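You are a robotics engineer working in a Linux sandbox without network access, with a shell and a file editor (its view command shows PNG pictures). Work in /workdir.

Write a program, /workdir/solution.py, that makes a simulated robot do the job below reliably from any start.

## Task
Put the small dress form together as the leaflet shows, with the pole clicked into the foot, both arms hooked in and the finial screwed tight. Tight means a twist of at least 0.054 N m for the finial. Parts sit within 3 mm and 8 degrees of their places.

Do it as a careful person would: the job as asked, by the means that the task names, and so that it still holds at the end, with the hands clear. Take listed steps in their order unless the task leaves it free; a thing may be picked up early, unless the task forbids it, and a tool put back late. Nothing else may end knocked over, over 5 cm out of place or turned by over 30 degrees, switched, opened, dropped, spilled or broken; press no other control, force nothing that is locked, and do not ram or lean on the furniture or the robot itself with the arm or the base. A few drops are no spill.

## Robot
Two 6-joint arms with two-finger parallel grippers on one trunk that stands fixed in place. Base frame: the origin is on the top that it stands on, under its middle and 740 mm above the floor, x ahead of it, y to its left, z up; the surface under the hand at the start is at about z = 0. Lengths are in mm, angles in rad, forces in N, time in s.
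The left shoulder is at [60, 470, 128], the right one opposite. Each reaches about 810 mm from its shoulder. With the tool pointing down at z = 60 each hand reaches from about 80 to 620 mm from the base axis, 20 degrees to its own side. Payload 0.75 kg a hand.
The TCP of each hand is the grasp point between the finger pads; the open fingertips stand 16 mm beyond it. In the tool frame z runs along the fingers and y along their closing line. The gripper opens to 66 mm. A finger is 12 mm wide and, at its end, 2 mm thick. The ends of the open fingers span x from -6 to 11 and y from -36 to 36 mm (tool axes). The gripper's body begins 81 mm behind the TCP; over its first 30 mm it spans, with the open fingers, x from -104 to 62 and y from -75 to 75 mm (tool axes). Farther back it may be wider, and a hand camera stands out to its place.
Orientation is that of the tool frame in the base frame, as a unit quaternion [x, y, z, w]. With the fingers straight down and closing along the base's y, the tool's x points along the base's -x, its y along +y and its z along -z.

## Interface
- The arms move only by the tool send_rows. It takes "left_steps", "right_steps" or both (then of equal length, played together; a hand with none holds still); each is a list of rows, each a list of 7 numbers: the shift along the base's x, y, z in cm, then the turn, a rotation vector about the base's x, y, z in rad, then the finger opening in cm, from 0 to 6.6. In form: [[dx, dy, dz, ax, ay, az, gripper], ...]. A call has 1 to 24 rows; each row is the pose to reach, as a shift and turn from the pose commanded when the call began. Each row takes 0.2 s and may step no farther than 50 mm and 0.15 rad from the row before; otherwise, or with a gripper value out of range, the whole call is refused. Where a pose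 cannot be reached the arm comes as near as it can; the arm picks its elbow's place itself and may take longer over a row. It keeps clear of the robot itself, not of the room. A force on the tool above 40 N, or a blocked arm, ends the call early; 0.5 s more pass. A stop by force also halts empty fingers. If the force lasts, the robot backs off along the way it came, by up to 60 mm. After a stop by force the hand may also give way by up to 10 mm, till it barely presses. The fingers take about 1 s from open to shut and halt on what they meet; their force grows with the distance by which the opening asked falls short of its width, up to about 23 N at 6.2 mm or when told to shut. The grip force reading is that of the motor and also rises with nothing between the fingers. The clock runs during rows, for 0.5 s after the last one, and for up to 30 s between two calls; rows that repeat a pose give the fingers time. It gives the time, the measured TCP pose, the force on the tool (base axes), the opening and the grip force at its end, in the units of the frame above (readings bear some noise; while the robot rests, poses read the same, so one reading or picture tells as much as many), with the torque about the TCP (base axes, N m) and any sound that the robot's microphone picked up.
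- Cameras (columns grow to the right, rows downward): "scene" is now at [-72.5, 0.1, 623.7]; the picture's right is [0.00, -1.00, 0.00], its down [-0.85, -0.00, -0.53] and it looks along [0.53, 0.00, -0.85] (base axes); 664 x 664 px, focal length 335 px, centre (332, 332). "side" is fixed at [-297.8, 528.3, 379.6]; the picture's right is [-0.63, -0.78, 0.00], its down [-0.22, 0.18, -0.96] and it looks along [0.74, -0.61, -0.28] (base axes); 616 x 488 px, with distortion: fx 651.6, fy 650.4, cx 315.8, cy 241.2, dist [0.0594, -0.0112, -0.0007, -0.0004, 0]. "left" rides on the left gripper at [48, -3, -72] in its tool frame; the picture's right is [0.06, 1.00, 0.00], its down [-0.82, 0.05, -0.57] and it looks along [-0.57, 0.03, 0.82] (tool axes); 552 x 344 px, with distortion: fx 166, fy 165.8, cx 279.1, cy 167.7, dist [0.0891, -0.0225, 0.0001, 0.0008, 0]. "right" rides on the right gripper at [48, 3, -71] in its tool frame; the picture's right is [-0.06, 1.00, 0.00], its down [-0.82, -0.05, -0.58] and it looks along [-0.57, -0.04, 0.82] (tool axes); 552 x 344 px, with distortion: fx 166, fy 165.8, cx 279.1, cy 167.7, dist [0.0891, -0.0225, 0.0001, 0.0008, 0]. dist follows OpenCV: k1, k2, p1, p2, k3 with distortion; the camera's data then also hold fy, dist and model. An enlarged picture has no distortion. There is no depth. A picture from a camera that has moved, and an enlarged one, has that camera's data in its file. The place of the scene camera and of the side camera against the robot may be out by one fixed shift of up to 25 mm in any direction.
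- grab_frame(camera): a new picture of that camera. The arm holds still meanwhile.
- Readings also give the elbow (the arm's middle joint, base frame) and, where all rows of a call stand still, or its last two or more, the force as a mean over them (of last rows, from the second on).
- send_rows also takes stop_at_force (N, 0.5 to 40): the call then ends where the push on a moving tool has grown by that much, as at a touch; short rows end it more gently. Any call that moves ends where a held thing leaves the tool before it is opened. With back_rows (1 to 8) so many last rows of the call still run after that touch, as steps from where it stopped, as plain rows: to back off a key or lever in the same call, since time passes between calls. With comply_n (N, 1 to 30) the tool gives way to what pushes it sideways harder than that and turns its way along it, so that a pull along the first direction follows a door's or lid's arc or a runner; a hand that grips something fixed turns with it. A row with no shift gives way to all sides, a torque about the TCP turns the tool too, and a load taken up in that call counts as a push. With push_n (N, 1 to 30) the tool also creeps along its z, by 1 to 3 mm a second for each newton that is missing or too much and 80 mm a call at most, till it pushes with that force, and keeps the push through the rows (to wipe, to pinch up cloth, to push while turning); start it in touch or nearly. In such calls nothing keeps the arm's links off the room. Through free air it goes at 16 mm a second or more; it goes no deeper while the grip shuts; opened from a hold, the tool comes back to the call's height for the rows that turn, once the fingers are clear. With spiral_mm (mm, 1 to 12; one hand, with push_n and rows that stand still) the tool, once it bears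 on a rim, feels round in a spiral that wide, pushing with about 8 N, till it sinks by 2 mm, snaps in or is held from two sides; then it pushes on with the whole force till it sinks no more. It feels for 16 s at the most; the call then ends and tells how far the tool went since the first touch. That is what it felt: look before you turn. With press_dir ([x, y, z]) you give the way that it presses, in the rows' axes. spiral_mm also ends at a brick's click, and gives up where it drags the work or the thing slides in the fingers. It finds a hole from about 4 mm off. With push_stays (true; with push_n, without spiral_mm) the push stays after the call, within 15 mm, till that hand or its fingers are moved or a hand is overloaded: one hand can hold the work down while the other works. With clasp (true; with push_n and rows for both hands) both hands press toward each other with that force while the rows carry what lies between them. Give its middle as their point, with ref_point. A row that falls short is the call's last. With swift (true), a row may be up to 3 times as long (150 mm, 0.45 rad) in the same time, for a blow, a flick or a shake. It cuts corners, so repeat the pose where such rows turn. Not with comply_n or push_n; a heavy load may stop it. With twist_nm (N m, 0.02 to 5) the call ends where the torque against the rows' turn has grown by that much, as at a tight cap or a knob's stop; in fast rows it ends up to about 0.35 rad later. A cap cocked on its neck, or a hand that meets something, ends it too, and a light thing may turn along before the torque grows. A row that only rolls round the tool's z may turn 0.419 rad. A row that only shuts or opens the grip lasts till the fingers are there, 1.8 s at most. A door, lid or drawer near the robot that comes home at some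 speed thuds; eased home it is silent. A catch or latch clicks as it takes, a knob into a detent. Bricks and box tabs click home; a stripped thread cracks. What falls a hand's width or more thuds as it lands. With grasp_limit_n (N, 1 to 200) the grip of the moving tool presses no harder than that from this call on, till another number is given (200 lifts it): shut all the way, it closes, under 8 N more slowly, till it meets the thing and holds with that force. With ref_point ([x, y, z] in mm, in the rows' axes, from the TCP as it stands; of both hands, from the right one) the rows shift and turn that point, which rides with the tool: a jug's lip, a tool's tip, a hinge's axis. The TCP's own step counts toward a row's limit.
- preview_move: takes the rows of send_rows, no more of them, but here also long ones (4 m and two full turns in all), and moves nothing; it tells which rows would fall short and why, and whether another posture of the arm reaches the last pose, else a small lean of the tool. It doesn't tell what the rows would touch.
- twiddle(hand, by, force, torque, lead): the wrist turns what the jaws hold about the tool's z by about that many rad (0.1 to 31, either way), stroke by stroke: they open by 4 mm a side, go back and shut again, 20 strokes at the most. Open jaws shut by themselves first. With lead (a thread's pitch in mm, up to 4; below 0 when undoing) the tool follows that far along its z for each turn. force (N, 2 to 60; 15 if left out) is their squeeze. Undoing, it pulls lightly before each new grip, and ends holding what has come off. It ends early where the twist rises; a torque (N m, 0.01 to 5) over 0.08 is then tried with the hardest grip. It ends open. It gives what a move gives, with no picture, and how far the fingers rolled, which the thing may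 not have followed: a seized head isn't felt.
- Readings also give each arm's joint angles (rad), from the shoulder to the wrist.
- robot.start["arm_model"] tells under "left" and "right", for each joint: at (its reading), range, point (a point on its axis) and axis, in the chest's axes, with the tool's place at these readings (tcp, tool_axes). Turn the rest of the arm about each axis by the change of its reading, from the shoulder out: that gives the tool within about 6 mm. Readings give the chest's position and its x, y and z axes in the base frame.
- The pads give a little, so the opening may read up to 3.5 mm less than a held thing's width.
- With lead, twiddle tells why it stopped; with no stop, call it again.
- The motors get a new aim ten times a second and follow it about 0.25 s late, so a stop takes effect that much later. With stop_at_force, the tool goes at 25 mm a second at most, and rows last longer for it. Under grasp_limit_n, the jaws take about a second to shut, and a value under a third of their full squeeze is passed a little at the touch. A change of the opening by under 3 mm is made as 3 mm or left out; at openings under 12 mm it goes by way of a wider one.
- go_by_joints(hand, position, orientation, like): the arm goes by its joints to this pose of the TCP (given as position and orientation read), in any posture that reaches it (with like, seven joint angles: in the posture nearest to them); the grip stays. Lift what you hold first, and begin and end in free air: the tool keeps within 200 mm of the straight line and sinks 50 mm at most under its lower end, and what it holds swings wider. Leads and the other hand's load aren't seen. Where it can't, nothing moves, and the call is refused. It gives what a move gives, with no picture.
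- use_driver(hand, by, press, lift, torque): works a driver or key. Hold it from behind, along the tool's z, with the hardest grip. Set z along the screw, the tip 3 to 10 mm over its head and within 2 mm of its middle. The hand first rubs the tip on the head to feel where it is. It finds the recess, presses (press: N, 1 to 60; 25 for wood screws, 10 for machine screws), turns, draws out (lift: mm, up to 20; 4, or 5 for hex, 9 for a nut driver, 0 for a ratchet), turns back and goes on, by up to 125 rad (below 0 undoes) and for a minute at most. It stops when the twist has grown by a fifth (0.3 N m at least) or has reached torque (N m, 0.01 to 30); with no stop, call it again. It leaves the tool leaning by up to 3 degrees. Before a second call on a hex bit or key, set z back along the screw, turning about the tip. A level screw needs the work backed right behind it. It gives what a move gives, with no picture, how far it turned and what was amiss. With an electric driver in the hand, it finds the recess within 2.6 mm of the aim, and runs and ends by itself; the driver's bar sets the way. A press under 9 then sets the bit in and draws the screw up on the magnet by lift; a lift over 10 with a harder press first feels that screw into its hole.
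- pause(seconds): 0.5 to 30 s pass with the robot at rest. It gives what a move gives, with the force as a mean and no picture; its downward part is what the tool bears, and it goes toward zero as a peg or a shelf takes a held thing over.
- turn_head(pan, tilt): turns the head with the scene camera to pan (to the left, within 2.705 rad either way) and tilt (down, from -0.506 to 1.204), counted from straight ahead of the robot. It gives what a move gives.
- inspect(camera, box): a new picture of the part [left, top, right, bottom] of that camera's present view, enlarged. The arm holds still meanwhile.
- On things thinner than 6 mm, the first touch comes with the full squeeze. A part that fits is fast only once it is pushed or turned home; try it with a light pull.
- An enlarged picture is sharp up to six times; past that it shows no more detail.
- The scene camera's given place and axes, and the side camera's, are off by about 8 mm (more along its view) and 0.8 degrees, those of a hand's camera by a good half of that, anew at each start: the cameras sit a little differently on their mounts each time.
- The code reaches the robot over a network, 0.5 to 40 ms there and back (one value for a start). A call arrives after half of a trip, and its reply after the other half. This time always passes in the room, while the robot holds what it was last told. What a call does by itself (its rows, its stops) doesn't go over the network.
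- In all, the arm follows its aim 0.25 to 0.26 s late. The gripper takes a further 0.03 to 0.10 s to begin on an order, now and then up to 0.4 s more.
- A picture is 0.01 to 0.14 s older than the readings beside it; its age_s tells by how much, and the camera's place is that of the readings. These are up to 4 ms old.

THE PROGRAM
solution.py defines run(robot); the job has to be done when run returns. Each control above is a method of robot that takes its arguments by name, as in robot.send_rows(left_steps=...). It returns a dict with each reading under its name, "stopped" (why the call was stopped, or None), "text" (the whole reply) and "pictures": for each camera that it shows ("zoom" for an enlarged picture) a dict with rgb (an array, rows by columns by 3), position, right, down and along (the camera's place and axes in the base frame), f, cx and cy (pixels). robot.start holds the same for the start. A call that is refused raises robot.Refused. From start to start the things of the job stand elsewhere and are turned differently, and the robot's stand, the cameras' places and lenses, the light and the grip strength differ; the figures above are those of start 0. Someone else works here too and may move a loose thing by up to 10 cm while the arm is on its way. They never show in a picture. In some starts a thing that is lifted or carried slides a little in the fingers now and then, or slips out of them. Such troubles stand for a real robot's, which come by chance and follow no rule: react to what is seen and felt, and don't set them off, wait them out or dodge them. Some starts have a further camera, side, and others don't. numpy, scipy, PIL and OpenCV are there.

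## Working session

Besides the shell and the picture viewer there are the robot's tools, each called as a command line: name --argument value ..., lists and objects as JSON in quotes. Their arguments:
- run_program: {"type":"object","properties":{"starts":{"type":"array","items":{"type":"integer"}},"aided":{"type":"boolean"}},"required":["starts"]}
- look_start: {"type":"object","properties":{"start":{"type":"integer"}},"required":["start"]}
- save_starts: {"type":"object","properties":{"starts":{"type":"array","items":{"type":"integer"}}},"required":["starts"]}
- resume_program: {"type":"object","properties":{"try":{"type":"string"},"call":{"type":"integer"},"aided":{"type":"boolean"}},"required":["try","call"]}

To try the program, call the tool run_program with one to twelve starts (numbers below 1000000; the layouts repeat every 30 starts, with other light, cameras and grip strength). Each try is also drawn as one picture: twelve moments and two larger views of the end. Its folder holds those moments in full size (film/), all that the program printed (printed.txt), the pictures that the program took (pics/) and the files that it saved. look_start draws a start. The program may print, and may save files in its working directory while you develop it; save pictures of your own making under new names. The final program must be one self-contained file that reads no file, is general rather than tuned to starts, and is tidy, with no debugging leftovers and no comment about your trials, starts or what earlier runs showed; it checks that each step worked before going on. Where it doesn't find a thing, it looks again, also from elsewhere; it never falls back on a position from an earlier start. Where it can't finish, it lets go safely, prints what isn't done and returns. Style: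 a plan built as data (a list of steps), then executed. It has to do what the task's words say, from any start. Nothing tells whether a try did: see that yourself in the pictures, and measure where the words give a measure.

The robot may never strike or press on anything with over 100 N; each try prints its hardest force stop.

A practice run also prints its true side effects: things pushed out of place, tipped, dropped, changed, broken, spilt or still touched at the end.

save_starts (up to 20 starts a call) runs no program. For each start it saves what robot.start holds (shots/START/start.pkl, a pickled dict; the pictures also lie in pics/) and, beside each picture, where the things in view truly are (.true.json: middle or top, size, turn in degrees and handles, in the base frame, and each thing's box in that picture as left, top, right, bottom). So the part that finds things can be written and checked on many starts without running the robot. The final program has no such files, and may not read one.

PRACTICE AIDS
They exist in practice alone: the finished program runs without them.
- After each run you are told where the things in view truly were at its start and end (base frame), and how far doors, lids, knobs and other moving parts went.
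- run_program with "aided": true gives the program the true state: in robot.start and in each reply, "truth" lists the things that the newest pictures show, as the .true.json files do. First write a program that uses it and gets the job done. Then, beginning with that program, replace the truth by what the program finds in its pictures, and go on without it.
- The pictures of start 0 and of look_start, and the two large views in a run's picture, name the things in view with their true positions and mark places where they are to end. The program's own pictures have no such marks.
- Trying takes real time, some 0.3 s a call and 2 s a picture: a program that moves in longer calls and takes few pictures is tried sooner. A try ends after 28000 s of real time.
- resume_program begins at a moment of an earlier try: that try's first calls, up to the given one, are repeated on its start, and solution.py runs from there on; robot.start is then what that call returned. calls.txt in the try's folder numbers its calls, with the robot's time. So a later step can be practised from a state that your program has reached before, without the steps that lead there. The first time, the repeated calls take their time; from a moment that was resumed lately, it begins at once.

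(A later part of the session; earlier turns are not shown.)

run_program --starts '[327,302,325,305,308,310,311,313,320,321,323,329]'

```text
start 327: the program ran to its end; ended at 1544 s after 989 calls; force stops 0; side effects: none; picture: runs/043_start327/film.png
truly, at the start (base frame, mm): wooden stem middle [120.0, -115.0, 24.0], turned -90.0 degrees; hip block middle [180.0, 286.0, 28.0], turned -64.0 degrees; waist block middle [309.0, -159.0, 23.0], turned 71.0 degrees; chest block middle [212.0, -293.0, 26.0], turned -179.0 degrees; shoulder block middle [314.0, 229.0, 23.0], turned -166.0 degrees; neck block middle [87.0, 167.0, 20.0], turned -172.0 degrees; neck plate middle [214.0, 131.0, 14.0], turned 37.0 degrees; padded arm middle [130.0, 8.0, 17.0], turned 0.0 degrees; padded arm middle [316.0, 12.0, 17.0], turned -180.0 degrees; square pole middle [335.0, 145.0, 123.0], turned -90.0 degrees; finial middle [168.0, -170.0, 22.0], turned -142.0 degrees; leaflet middle [484.0, 10.0, 142.0], turned -90.0 degrees; dress form foot middle [230.0, 10.0, 32.0], turned -90.0 degrees; brown project board middle [320.0, 10.0, 19.0], turned -90.0 degrees
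truly, at the end (base frame, mm): wooden stem middle [231.0, 9.0, 69.0], turned 0.0 degrees; hip block middle [231.0, 9.0, 103.0], turned 90.0 degrees; waist block middle [230.0, 9.0, 136.0], turned 90.0 degrees; chest block middle [231.0, 9.0, 166.0], turned 90.0 degrees; shoulder block middle [231.0, 9.0, 197.0], turned 90.0 degrees; neck block middle [231.0, 9.0, 221.0], turned -89.0 degrees; neck plate middle [231.0, 9.0, 237.0], turned -90.0 degrees; padded arm middle [231.0, 50.0, 163.0], turned 90.0 degrees; padded arm middle [231.0, -32.0, 163.0], turned -90.0 degrees; square pole middle [230.0, 9.0, 138.0], turned -180.0 degrees; finial middle [230.0, 9.0, 255.0], turned -73.0 degrees
slide on the hip block: the hip block is not where it was
The dress form is together.

start 302: the program ran to its end; ended at 1503 s after 1012 calls; force stops 0; side effects: none; picture: runs/043_start302/film.png
truly, at the start (base frame, mm): wooden stem middle [260.0, -171.0, 24.0], turned 175.0 degrees; hip block middle [316.0, 217.0, 28.0], turned -172.0 degrees; waist block middle [460.0, -206.0, 23.0], turned 63.0 degrees; chest block middle [399.0, -341.0, 26.0], turned 87.0 degrees; shoulder block middle [426.0, 246.0, 23.0], turned -131.0 degrees; neck block middle [118.0, -9.0, 11.0], turned 126.0 degrees; neck plate middle [499.0, 141.0, 14.0], turned 163.0 degrees; padded arm middle [280.0, -42.0, 17.0], turned 0.0 degrees; padded arm middle [466.0, -38.0, 17.0], turned -180.0 degrees; square pole middle [485.0, 95.0, 123.0], turned -90.0 degrees; finial middle [468.0, -319.0, 22.0], turned -131.0 degrees; dress form foot middle [380.0, -40.0, 32.0], turned -90.0 degrees; brown project board middle [470.0, -40.0, 19.0], turned -90.0 degrees; leaflet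 middle [634.0, -40.0, 142.0], turned -90.0 degrees
truly, at the end (base frame, mm): wooden stem middle [379.0, -39.0, 69.0], turned -93.0 degrees; hip block middle [380.0, -39.0, 103.0], turned 87.0 degrees; waist block middle [380.0, -39.0, 136.0], turned 87.0 degrees; chest block middle [380.0, -39.0, 166.0], turned 88.0 degrees; shoulder block middle [380.0, -39.0, 197.0], turned 88.0 degrees; neck block middle [380.0, -39.0, 221.0], turned 89.0 degrees; neck plate middle [380.0, -39.0, 236.0], turned 87.0 degrees; padded arm middle [381.0, 2.0, 163.0], turned 88.0 degrees; padded arm middle [379.0, -80.0, 163.0], turned -92.0 degrees; square pole middle [379.0, -39.0, 138.0], turned 177.0 degrees; finial middle [379.0, -39.0, 255.0], turned -7.0 degrees
The dress form is together.

start 325: the program ran to its end; ended at 1883 s after 1205 calls; force stops 0; side effects: none; picture: runs/043_start325/film.png
truly, at the start (base frame, mm): wooden stem middle [136.0, -132.0, 24.0], turned 77.0 degrees; hip block middle [180.0, 219.0, 28.0], turned 124.0 degrees; waist block middle [410.0, -261.0, 23.0], turned -20.0 degrees; chest block middle [233.0, -304.0, 26.0], turned 175.0 degrees; shoulder block middle [293.0, 214.0, 23.0], turned 144.0 degrees; neck block middle [51.0, 152.0, 17.0], turned -63.0 degrees; neck plate middle [248.0, 125.0, 14.0], turned -54.0 degrees; padded arm middle [130.0, 8.0, 17.0], turned 0.0 degrees; padded arm middle [316.0, 12.0, 17.0], turned -180.0 degrees; square pole middle [335.0, 145.0, 123.0], turned -90.0 degrees; finial middle [294.0, -244.0, 22.0], turned 1.0 degrees; leaflet middle [484.0, 10.0, 142.0], turned -90.0 degrees; brown project board middle [320.0, 10.0, 19.0], turned -90.0 degrees; dress form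 foot middle [230.0, 10.0, 32.0], turned -90.0 degrees
truly, at the end (base frame, mm): wooden stem middle [230.0, 10.0, 69.0], turned 180.0 degrees; hip block middle [230.0, 9.0, 103.0], turned -90.0 degrees; waist block middle [230.0, 10.0, 136.0], turned 89.0 degrees; chest block middle [230.0, 9.0, 166.0], turned -91.0 degrees; shoulder block middle [230.0, 9.0, 197.0], turned 90.0 degrees; neck block middle [230.0, 10.0, 221.0], turned -90.0 degrees; neck plate middle [230.0, 10.0, 237.0], turned 0.0 degrees; padded arm middle [230.0, 50.0, 163.0], turned 90.0 degrees; padded arm middle [230.0, -32.0, 163.0], turned -90.0 degrees; square pole middle [230.0, 10.0, 138.0], turned -180.0 degrees; finial middle [230.0, 10.0, 255.0], turned 82.0 degrees
slide on the shoulder block: the left arm was stopped on its way: stopped in row 10 (left hand): the held thing left the tool; the commanded pose is now the measured one
The dress form is together.

start 305: the program ran to its end; ended at 1454 s after 997 calls; force stops 0; side effects: none; picture: runs/043_start305/film.png
truly, at the start (base frame, mm): wooden stem middle [214.0, -106.0, 24.0], turned -54.0 degrees; hip block middle [220.0, 269.0, 28.0], turned 21.0 degrees; waist block middle [452.0, -261.0, 23.0], turned -152.0 degrees; chest block middle [349.0, -147.0, 26.0], turned 21.0 degrees; shoulder block middle [352.0, 315.0, 23.0], turned 135.0 degrees; neck block middle [52.0, 114.0, 11.0], turned -164.0 degrees; neck plate middle [327.0, 227.0, 14.0], turned 68.0 degrees; padded arm middle [230.0, 8.0, 17.0], turned 0.0 degrees; padded arm middle [416.0, 12.0, 17.0], turned -180.0 degrees; square pole middle [435.0, 145.0, 123.0], turned -90.0 degrees; finial middle [284.0, -305.0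, 22.0], turned -43.0 degrees; dress form foot middle [330.0, 10.0, 32.0], turned -90.0 degrees; brown project board middle [420.0, 10.0, 19.0], turned -90.0 degrees; leaflet middle [584.0, 10.0, 142.0], turned -90.0 degrees
truly, at the end (base frame, mm): wooden stem middle [330.0, 9.0, 69.0], turned -90.0 degrees; hip block middle [331.0, 9.0, 103.0], turned -90.0 degrees; waist block middle [330.0, 9.0, 136.0], turned -90.0 degrees; chest block middle [330.0, 9.0, 166.0], turned 91.0 degrees; shoulder block middle [331.0, 9.0, 197.0], turned -89.0 degrees; neck block middle [331.0, 9.0, 221.0], turned -89.0 degrees; neck plate middle [330.0, 9.0, 237.0], turned 91.0 degrees; padded arm middle [330.0, 50.0, 163.0], turned 91.0 degrees; padded arm middle [331.0, -32.0, 163.0], turned -89.0 degrees; square pole middle [330.0, 9.0, 138.0], turned -180.0 degrees; finial middle [330.0, 9.0, 255.0], turned 76.0 degrees
The dress form is together.

start 308: the program ran to its end; ended at 1574 s after 984 calls; force stops 0; side effects: none; picture: runs/043_start308/film.png
truly, at the start (base frame, mm): wooden stem middle [175.0, -114.0, 24.0], turned -46.0 degrees; hip block middle [139.0, 161.0, 28.0], turned 36.0 degrees; waist block middle [314.0, -296.0, 23.0], turned 64.0 degrees; chest block middle [147.0, -251.0, 26.0], turned -17.0 degrees; shoulder block middle [273.0, 214.0, 23.0], turned 99.0 degrees; neck block middle [-14.0, 100.0, 11.0], turned -74.0 degrees; neck plate middle [282.0, 313.0, 14.0], turned -27.0 degrees; padded arm middle [130.0, 8.0, 17.0], turned 0.0 degrees; padded arm middle [316.0, 12.0, 17.0], turned -180.0 degrees; square pole middle [335.0, 145.0, 123.0], turned -90.0 degrees; finial middle [354.0, -160.0, 22.0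], turned -25.0 degrees; leaflet middle [484.0, 10.0, 142.0], turned -90.0 degrees; brown project board middle [320.0, 10.0, 19.0], turned -90.0 degrees; dress form foot middle [230.0, 10.0, 32.0], turned -90.0 degrees
truly, at the end (base frame, mm): wooden stem middle [231.0, 9.0, 69.0], turned -90.0 degrees; hip block middle [230.0, 9.0, 103.0], turned 90.0 degrees; waist block middle [230.0, 9.0, 136.0], turned 90.0 degrees; chest block middle [230.0, 9.0, 166.0], turned 90.0 degrees; shoulder block middle [230.0, 9.0, 197.0], turned 89.0 degrees; neck block middle [230.0, 9.0, 221.0], turned -90.0 degrees; neck plate middle [230.0, 9.0, 237.0], turned 180.0 degrees; padded arm middle [231.0, 50.0, 163.0], turned 89.0 degrees; padded arm middle [230.0, -32.0, 163.0], turned -91.0 degrees; square pole middle [230.0, 9.0, 138.0], turned 179.0 degrees; finial middle [230.0, 9.0, 255.0], turned 85.0 degrees
The dress form is together.

start 310: the program ran to its end; ended at 1630 s after 1069 calls; force stops 0; side effects: none; picture: runs/043_start310/film.png
truly, at the start (base frame, mm): wooden stem middle [122.0, -82.0, 24.0], turned 26.0 degrees; hip block middle [183.0, 166.0, 28.0], turned 103.0 degrees; waist block middle [319.0, -277.0, 23.0], turned 3.0 degrees; chest block middle [146.0, -273.0, 26.0], turned -129.0 degrees; shoulder block middle [279.0, 149.0, 23.0], turned 100.0 degrees; neck block middle [7.0, 121.0, 11.0], turned 60.0 degrees; neck plate middle [223.0, 319.0, 14.0], turned -176.0 degrees; padded arm middle [130.0, 8.0, 17.0], turned 0.0 degrees; padded arm middle [316.0, 12.0, 17.0], turned -180.0 degrees; square pole middle [338.0, 139.0, 123.0], turned -90.0 degrees; finial middle [258.0, -91.0, 22.0], turned -4.0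 degrees; leaflet middle [484.0, 10.0, 142.0], turned -90.0 degrees; brown project board middle [320.0, 10.0, 19.0], turned -90.0 degrees; dress form foot middle [230.0, 10.0, 32.0], turned -90.0 degrees
truly, at the end (base frame, mm): wooden stem middle [230.0, 10.0, 69.0], turned 0.0 degrees; hip block middle [230.0, 10.0, 103.0], turned -90.0 degrees; waist block middle [230.0, 10.0, 136.0], turned 90.0 degrees; chest block middle [230.0, 10.0, 166.0], turned 91.0 degrees; shoulder block middle [230.0, 10.0, 197.0], turned 91.0 degrees; neck block middle [230.0, 10.0, 221.0], turned 91.0 degrees; neck plate middle [230.0, 10.0, 237.0], turned 0.0 degrees; padded arm middle [231.0, -32.0, 163.0], turned -89.0 degrees; padded arm middle [229.0, 51.0, 163.0], turned 91.0 degrees; square pole middle [230.0, 10.0, 138.0], turned 180.0 degrees; finial middle [230.0, 10.0, 255.0], turned -31.0 degrees
The dress form is together.

start 311: the program ran to its end; ended at 1420 s after 909 calls; force stops 0; side effects: none; picture: runs/043_start311/film.png
truly, at the start (base frame, mm): wooden stem middle [170.0, -115.0, 24.0], turned -90.0 degrees; hip block middle [135.0, 291.0, 28.0], turned 133.0 degrees; waist block middle [341.0, -151.0, 23.0], turned 0.0 degrees; chest block middle [253.0, -257.0, 26.0], turned 35.0 degrees; shoulder block middle [376.0, 227.0, 23.0], turned 170.0 degrees; neck block middle [142.0, 109.0, 20.0], turned -161.0 degrees; neck plate middle [301.0, 110.0, 14.0], turned -167.0 degrees; padded arm middle [180.0, 8.0, 17.0], turned 0.0 degrees; padded arm middle [366.0, 12.0, 17.0], turned -180.0 degrees; square pole middle [385.0, 145.0, 123.0], turned -90.0 degrees; finial middle [226.0, 136.0, 22.0], turned -42.0 degrees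; dress form foot middle [280.0, 10.0, 32.0], turned -90.0 degrees; brown project board middle [370.0, 10.0, 19.0], turned -90.0 degrees; leaflet middle [534.0, 10.0, 142.0], turned -90.0 degrees
truly, at the end (base frame, mm): wooden stem middle [281.0, 9.0, 69.0], turned 0.0 degrees; hip block middle [281.0, 9.0, 103.0], turned -89.0 degrees; waist block middle [281.0, 9.0, 136.0], turned 89.0 degrees; chest block middle [281.0, 9.0, 166.0], turned -90.0 degrees; shoulder block middle [281.0, 9.0, 197.0], turned 91.0 degrees; neck block middle [281.0, 9.0, 221.0], turned -90.0 degrees; neck plate middle [281.0, 9.0, 237.0], turned 179.0 degrees; padded arm middle [280.0, 50.0, 163.0], turned 91.0 degrees; padded arm middle [281.0, -32.0, 163.0], turned -89.0 degrees; square pole middle [280.0, 9.0, 138.0], turned 180.0 degrees; finial middle [280.0, 9.0, 255.0], turned -39.0 degrees
The dress form is together.

start 313: the program ran to its end; ended at 1548 s after 978 calls; force stops 0; side effects: none; picture: runs/043_start313/film.png
truly, at the start (base frame, mm): wooden stem middle [138.0, -91.0, 24.0], turned -101.0 degrees; hip block middle [143.0, 178.0, 28.0], turned -130.0 degrees; waist block middle [330.0, -107.0, 23.0], turned 15.0 degrees; chest block middle [208.0, -121.0, 26.0], turned -90.0 degrees; shoulder block middle [301.0, 226.0, 23.0], turned -174.0 degrees; neck block middle [-23.0, 219.0, 11.0], turned -95.0 degrees; neck plate middle [174.0, 329.0, 14.0], turned -28.0 degrees; padded arm middle [130.0, 8.0, 17.0], turned 0.0 degrees; padded arm middle [316.0, 12.0, 17.0], turned -180.0 degrees; square pole middle [335.0, 145.0, 123.0], turned -90.0 degrees; finial middle [327.0, -241.0, 22.0], turned -57.0 degrees; leaflet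 middle [484.0, 10.0, 142.0], turned -90.0 degrees; brown project board middle [320.0, 10.0, 19.0], turned -90.0 degrees; dress form foot middle [230.0, 10.0, 32.0], turned -90.0 degrees
truly, at the end (base frame, mm): wooden stem middle [230.0, 9.0, 69.0], turned -90.0 degrees; hip block middle [230.0, 9.0, 103.0], turned -89.0 degrees; waist block middle [230.0, 10.0, 136.0], turned 90.0 degrees; chest block middle [230.0, 10.0, 166.0], turned -90.0 degrees; shoulder block middle [230.0, 10.0, 197.0], turned 91.0 degrees; neck block middle [230.0, 10.0, 221.0], turned -90.0 degrees; neck plate middle [230.0, 10.0, 237.0], turned -180.0 degrees; padded arm middle [230.0, 51.0, 163.0], turned 91.0 degrees; padded arm middle [230.0, -32.0, 163.0], turned -89.0 degrees; square pole middle [230.0, 10.0, 138.0], turned -180.0 degrees; finial middle [230.0, 10.0, 255.0], turned 37.0 degrees
The dress form is together.

start 320: the program ran to its end; ended at 1512 s after 1035 calls; force stops 0; side effects: none; picture: runs/043_start320/film.png
truly, at the start (base frame, mm): wooden stem middle [265.0, -150.0, 24.0], turned 51.0 degrees; hip block middle [245.0, 125.0, 28.0], turned -5.0 degrees; waist block middle [368.0, -156.0, 23.0], turned 2.0 degrees; chest block middle [425.0, -304.0, 26.0], turned -48.0 degrees; shoulder block middle [312.0, 256.0, 23.0], turned 102.0 degrees; neck block middle [165.0, 121.0, 20.0], turned 72.0 degrees; neck plate middle [353.0, 92.0, 14.0], turned -30.0 degrees; padded arm middle [230.0, -42.0, 17.0], turned 0.0 degrees; padded arm middle [416.0, -38.0, 17.0], turned -180.0 degrees; square pole middle [435.0, 95.0, 123.0], turned -90.0 degrees; finial middle [270.0, -265.0, 22.0], turned 64.0 degrees; dress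 form foot middle [330.0, -40.0, 32.0], turned -90.0 degrees; brown project board middle [420.0, -40.0, 19.0], turned -90.0 degrees; leaflet middle [584.0, -40.0, 142.0], turned -90.0 degrees
truly, at the end (base frame, mm): wooden stem middle [331.0, -41.0, 69.0], turned -179.0 degrees; hip block middle [330.0, -41.0, 103.0], turned -89.0 degrees; waist block middle [330.0, -41.0, 136.0], turned 90.0 degrees; chest block middle [331.0, -41.0, 166.0], turned -90.0 degrees; shoulder block middle [331.0, -41.0, 197.0], turned -90.0 degrees; neck block middle [331.0, -41.0, 221.0], turned 90.0 degrees; neck plate middle [331.0, -41.0, 237.0], turned -1.0 degrees; padded arm middle [331.0, 0.0, 163.0], turned 90.0 degrees; padded arm middle [330.0, -82.0, 163.0], turned -90.0 degrees; square pole middle [331.0, -41.0, 138.0], turned 180.0 degrees; finial middle [331.0, -41.0, 255.0], turned 24.0 degrees
The dress form is together.

start 321: the program ran to its end; ended at 1622 s after 1063 calls; force stops 0; side effects: none; picture: runs/043_start321/film.png
truly, at the start (base frame, mm): wooden stem middle [212.0, -110.0, 24.0], turned -176.0 degrees; hip block middle [101.0, 266.0, 27.0], turned 150.0 degrees; waist block middle [369.0, -295.0, 23.0], turned 27.0 degrees; chest block middle [188.0, -193.0, 26.0], turned -36.0 degrees; shoulder block middle [327.0, 230.0, 23.0], turned -101.0 degrees; neck block middle [120.0, 183.0, 20.0], turned 6.0 degrees; neck plate middle [355.0, -174.0, 14.0], turned 127.0 degrees; padded arm middle [180.0, 8.0, 17.0], turned 0.0 degrees; padded arm middle [366.0, 12.0, 17.0], turned -180.0 degrees; square pole middle [385.0, 145.0, 123.0], turned -90.0 degrees; finial middle [343.0, 141.0, 22.0], turned 175.0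 degrees; dress form foot middle [280.0, 10.0, 32.0], turned -90.0 degrees; brown project board middle [370.0, 10.0, 19.0], turned -90.0 degrees; leaflet middle [534.0, 10.0, 142.0], turned -90.0 degrees
truly, at the end (base frame, mm): wooden stem middle [280.0, 9.0, 69.0], turned -90.0 degrees; hip block middle [280.0, 9.0, 103.0], turned -90.0 degrees; waist block middle [280.0, 9.0, 136.0], turned 90.0 degrees; chest block middle [280.0, 9.0, 166.0], turned 90.0 degrees; shoulder block middle [280.0, 9.0, 197.0], turned -89.0 degrees; neck block middle [280.0, 10.0, 221.0], turned 90.0 degrees; neck plate middle [280.0, 10.0, 237.0], turned -90.0 degrees; padded arm middle [279.0, 50.0, 163.0], turned 91.0 degrees; padded arm middle [281.0, -32.0, 163.0], turned -89.0 degrees; square pole middle [280.0, 9.0, 138.0], turned 180.0 degrees; finial middle [280.0, 9.0, 255.0], turned 94.0 degrees
The dress form is together.

start 323: the program ran to its end; ended at 1670 s after 1107 calls; force stops 0; side effects: none; picture: runs/043_start323/film.png
truly, at the start (base frame, mm): wooden stem middle [130.0, -105.0, 24.0], turned -179.0 degrees; hip block middle [153.0, 254.0, 28.0], turned -109.0 degrees; waist block middle [318.0, -278.0, 23.0], turned 86.0 degrees; chest block middle [190.0, -252.0, 26.0], turned -58.0 degrees; shoulder block middle [326.0, 245.0, 23.0], turned 82.0 degrees; neck block middle [-33.0, 108.0, 11.0], turned -61.0 degrees; neck plate middle [334.0, -76.0, 14.0], turned 156.0 degrees; padded arm middle [130.0, 8.0, 17.0], turned 0.0 degrees; padded arm middle [316.0, 12.0, 17.0], turned -180.0 degrees; square pole middle [335.0, 145.0, 123.0], turned -90.0 degrees; finial middle [197.0, -91.0, 22.0], turned -158.0 degrees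; leaflet middle [484.0, 10.0, 142.0], turned -90.0 degrees; brown project board middle [320.0, 10.0, 19.0], turned -90.0 degrees; dress form foot middle [230.0, 10.0, 32.0], turned -90.0 degrees
truly, at the end (base frame, mm): wooden stem middle [231.0, 9.0, 69.0], turned -90.0 degrees; hip block middle [231.0, 9.0, 103.0], turned 90.0 degrees; waist block middle [231.0, 9.0, 136.0], turned 90.0 degrees; chest block middle [230.0, 9.0, 166.0], turned -90.0 degrees; shoulder block middle [231.0, 9.0, 196.0], turned 90.0 degrees; neck block middle [231.0, 9.0, 221.0], turned -89.0 degrees; neck plate middle [231.0, 9.0, 236.0], turned -180.0 degrees; padded arm middle [231.0, 50.0, 163.0], turned 90.0 degrees; padded arm middle [231.0, -32.0, 163.0], turned -90.0 degrees; square pole middle [230.0, 9.0, 138.0], turned -180.0 degrees; finial middle [230.0, 9.0, 255.0], turned -75.0 degrees
The dress form is together.

start 329: the program ran to its end; ended at 1581 s after 1004 calls; force stops 0; side effects: none; picture: runs/043_start329/film.png
truly, at the start (base frame, mm): wooden stem middle [140.0, -138.0, 24.0], turned 115.0 degrees; hip block middle [112.0, 288.0, 28.0], turned -134.0 degrees; waist block middle [309.0, -294.0, 23.0], turned 163.0 degrees; chest block middle [159.0, -261.0, 26.0], turned -170.0 degrees; shoulder block middle [285.0, 313.0, 23.0], turned -165.0 degrees; neck block middle [54.0, 132.0, 18.0], turned -40.0 degrees; neck plate middle [285.0, -131.0, 14.0], turned -53.0 degrees; padded arm middle [130.0, 8.0, 17.0], turned 0.0 degrees; padded arm middle [316.0, 12.0, 17.0], turned -180.0 degrees; square pole middle [335.0, 145.0, 123.0], turned -90.0 degrees; finial middle [174.0, 146.0, 22.0], turned 180.0 degrees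; leaflet middle [484.0, 10.0, 142.0], turned -90.0 degrees; brown project board middle [320.0, 10.0, 19.0], turned -90.0 degrees; dress form foot middle [230.0, 10.0, 32.0], turned -90.0 degrees
truly, at the end (base frame, mm): wooden stem middle [230.0, 9.0, 69.0], turned 90.0 degrees; hip block middle [231.0, 9.0, 103.0], turned 90.0 degrees; waist block middle [230.0, 9.0, 136.0], turned -90.0 degrees; chest block middle [230.0, 9.0, 166.0], turned -90.0 degrees; shoulder block middle [231.0, 9.0, 197.0], turned 90.0 degrees; neck block middle [230.0, 9.0, 221.0], turned -90.0 degrees; neck plate middle [231.0, 9.0, 237.0], turned -90.0 degrees; padded arm middle [231.0, 50.0, 163.0], turned 90.0 degrees; padded arm middle [231.0, -33.0, 163.0], turned -90.0 degrees; square pole middle [231.0, 9.0, 138.0], turned 180.0 degrees; finial middle [231.0, 9.0, 255.0], turned 84.0 degrees
The dress form is together.
```

```bash
cd /workdir; cmp solution.py cand_043.py && echo same; grep -n "DEV\|open(\|pickle\|truth\|log(\|show(\|TODO" solution.py | head; python3 -m py_compile solution.py && echo compiles; for d in runs/043_start*; do echo "$d: $(tr '\n' '|' < $d/printed.txt | cut -c1-170)"; done; export OMP_NUM_THREADS=1 OPENBLAS_NUM_THREADS=1; cat t_last.py; python3 t_last.py 043
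```

```text
same
119:        self.log = np.log(cv2.GaussianBlur(self.rgb, (0, 0), 0.6) + 12)
compiles
runs/043_start302: The dress form is together.|
runs/043_start305: The dress form is together.|
runs/043_start308: The dress form is together.|
runs/043_start310: The dress form is together.|
runs/043_start311: The dress form is together.|
runs/043_start313: The dress form is together.|
runs/043_start320: The dress form is together.|
runs/043_start321: The dress form is together.|
runs/043_start323: The dress form is together.|
runs/043_start325: slide on the shoulder block: the left arm was stopped on its way: stopped in row 10 (left hand): the held thing left the tool; the commanded pose is now the measured one|
runs/043_start327: slide on the hip block: the hip block is not where it was|The dress form is together.|
runs/043_start329: The dress form is together.|
# montage of the closing close-up of each start.  t_last.py RUN
import sys,glob,json,os; from PIL import Image,ImageDraw; from mont import mont
ims=[]
for d in sorted(glob.glob('runs/%s_start*'%sys.argv[1])):
    fs=sorted(glob.glob(d+'/pics/*_zoom.png'),key=lambda f:int(os.path.basename(f).split('_')[0]))
    f=max(fs[-3:],key=lambda f:-abs(json.load(open(f[:-3]+'json'))['f']-1450))
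    im=Image.open(f).convert('RGB').resize((400,400),Image.LANCZOS); ImageDraw.Draw(im).text((4,385),d[5:]+' '+os.path.basename(f),fill=(255,255,0)); ims.append(im)
mont(ims,'m1.png',4,1)
```

View /workdir/m1.png

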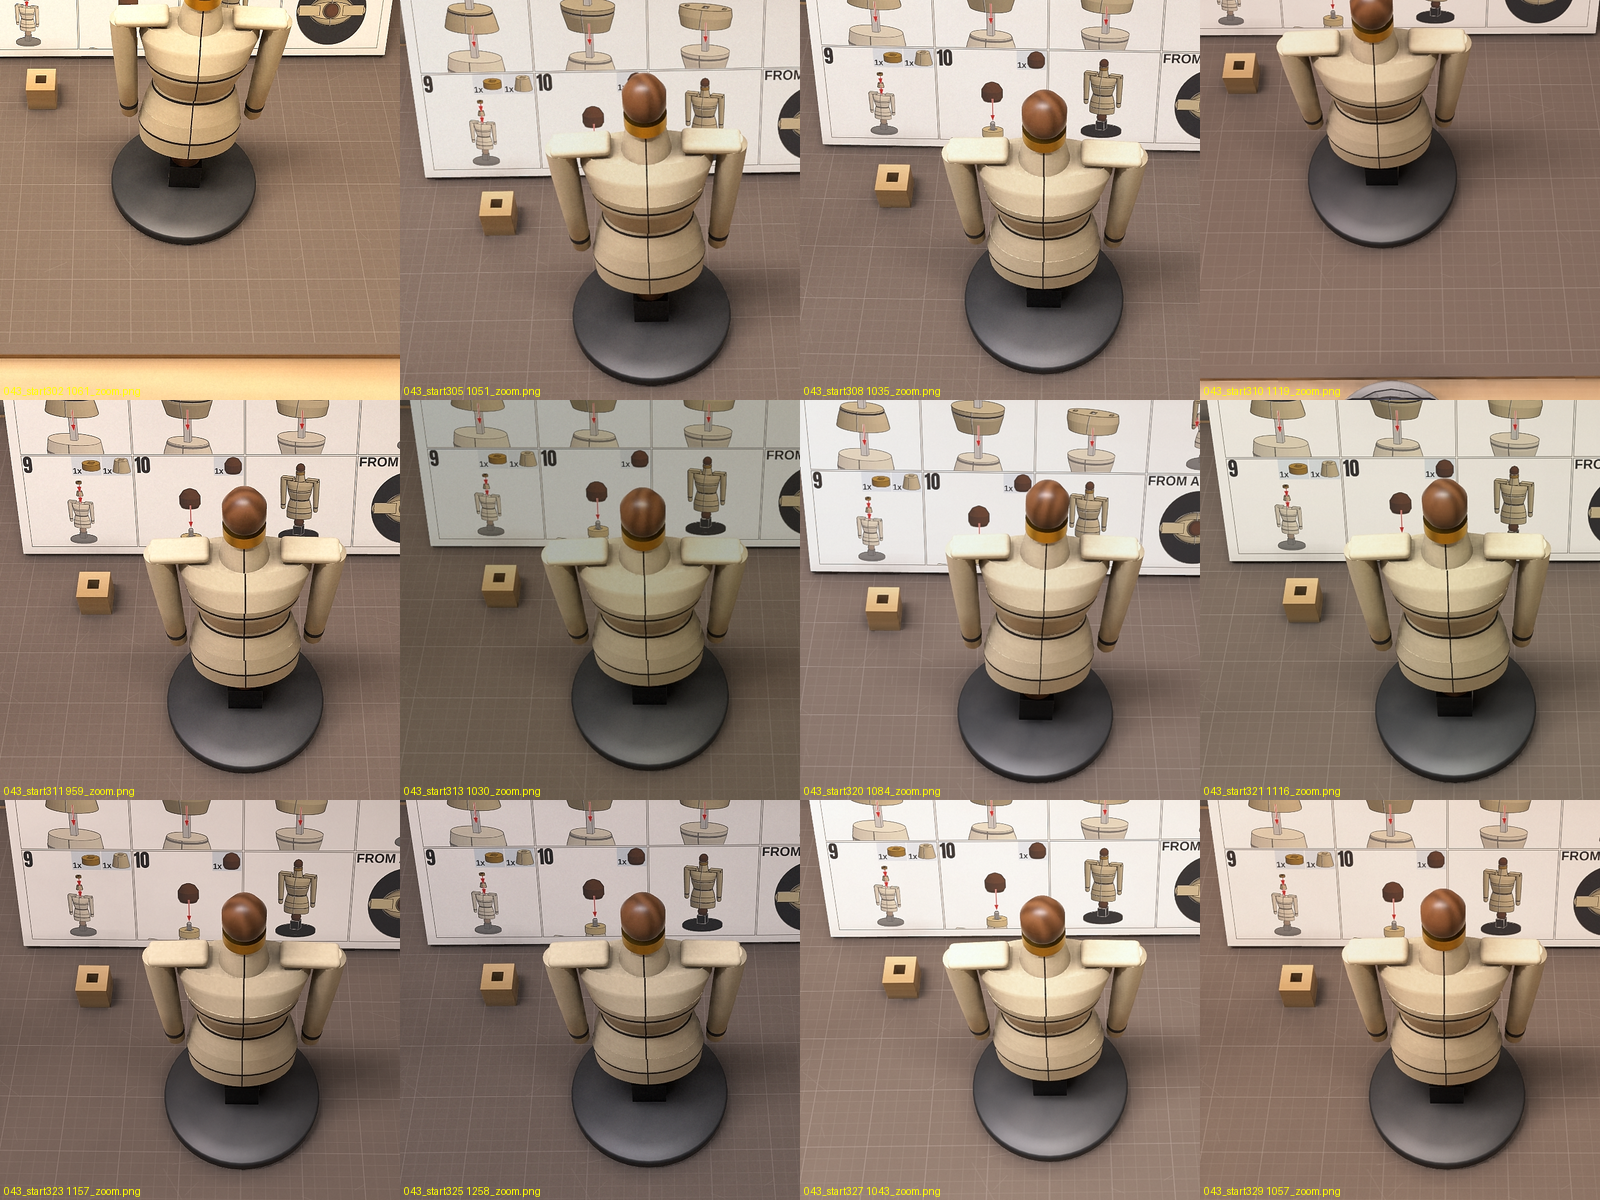

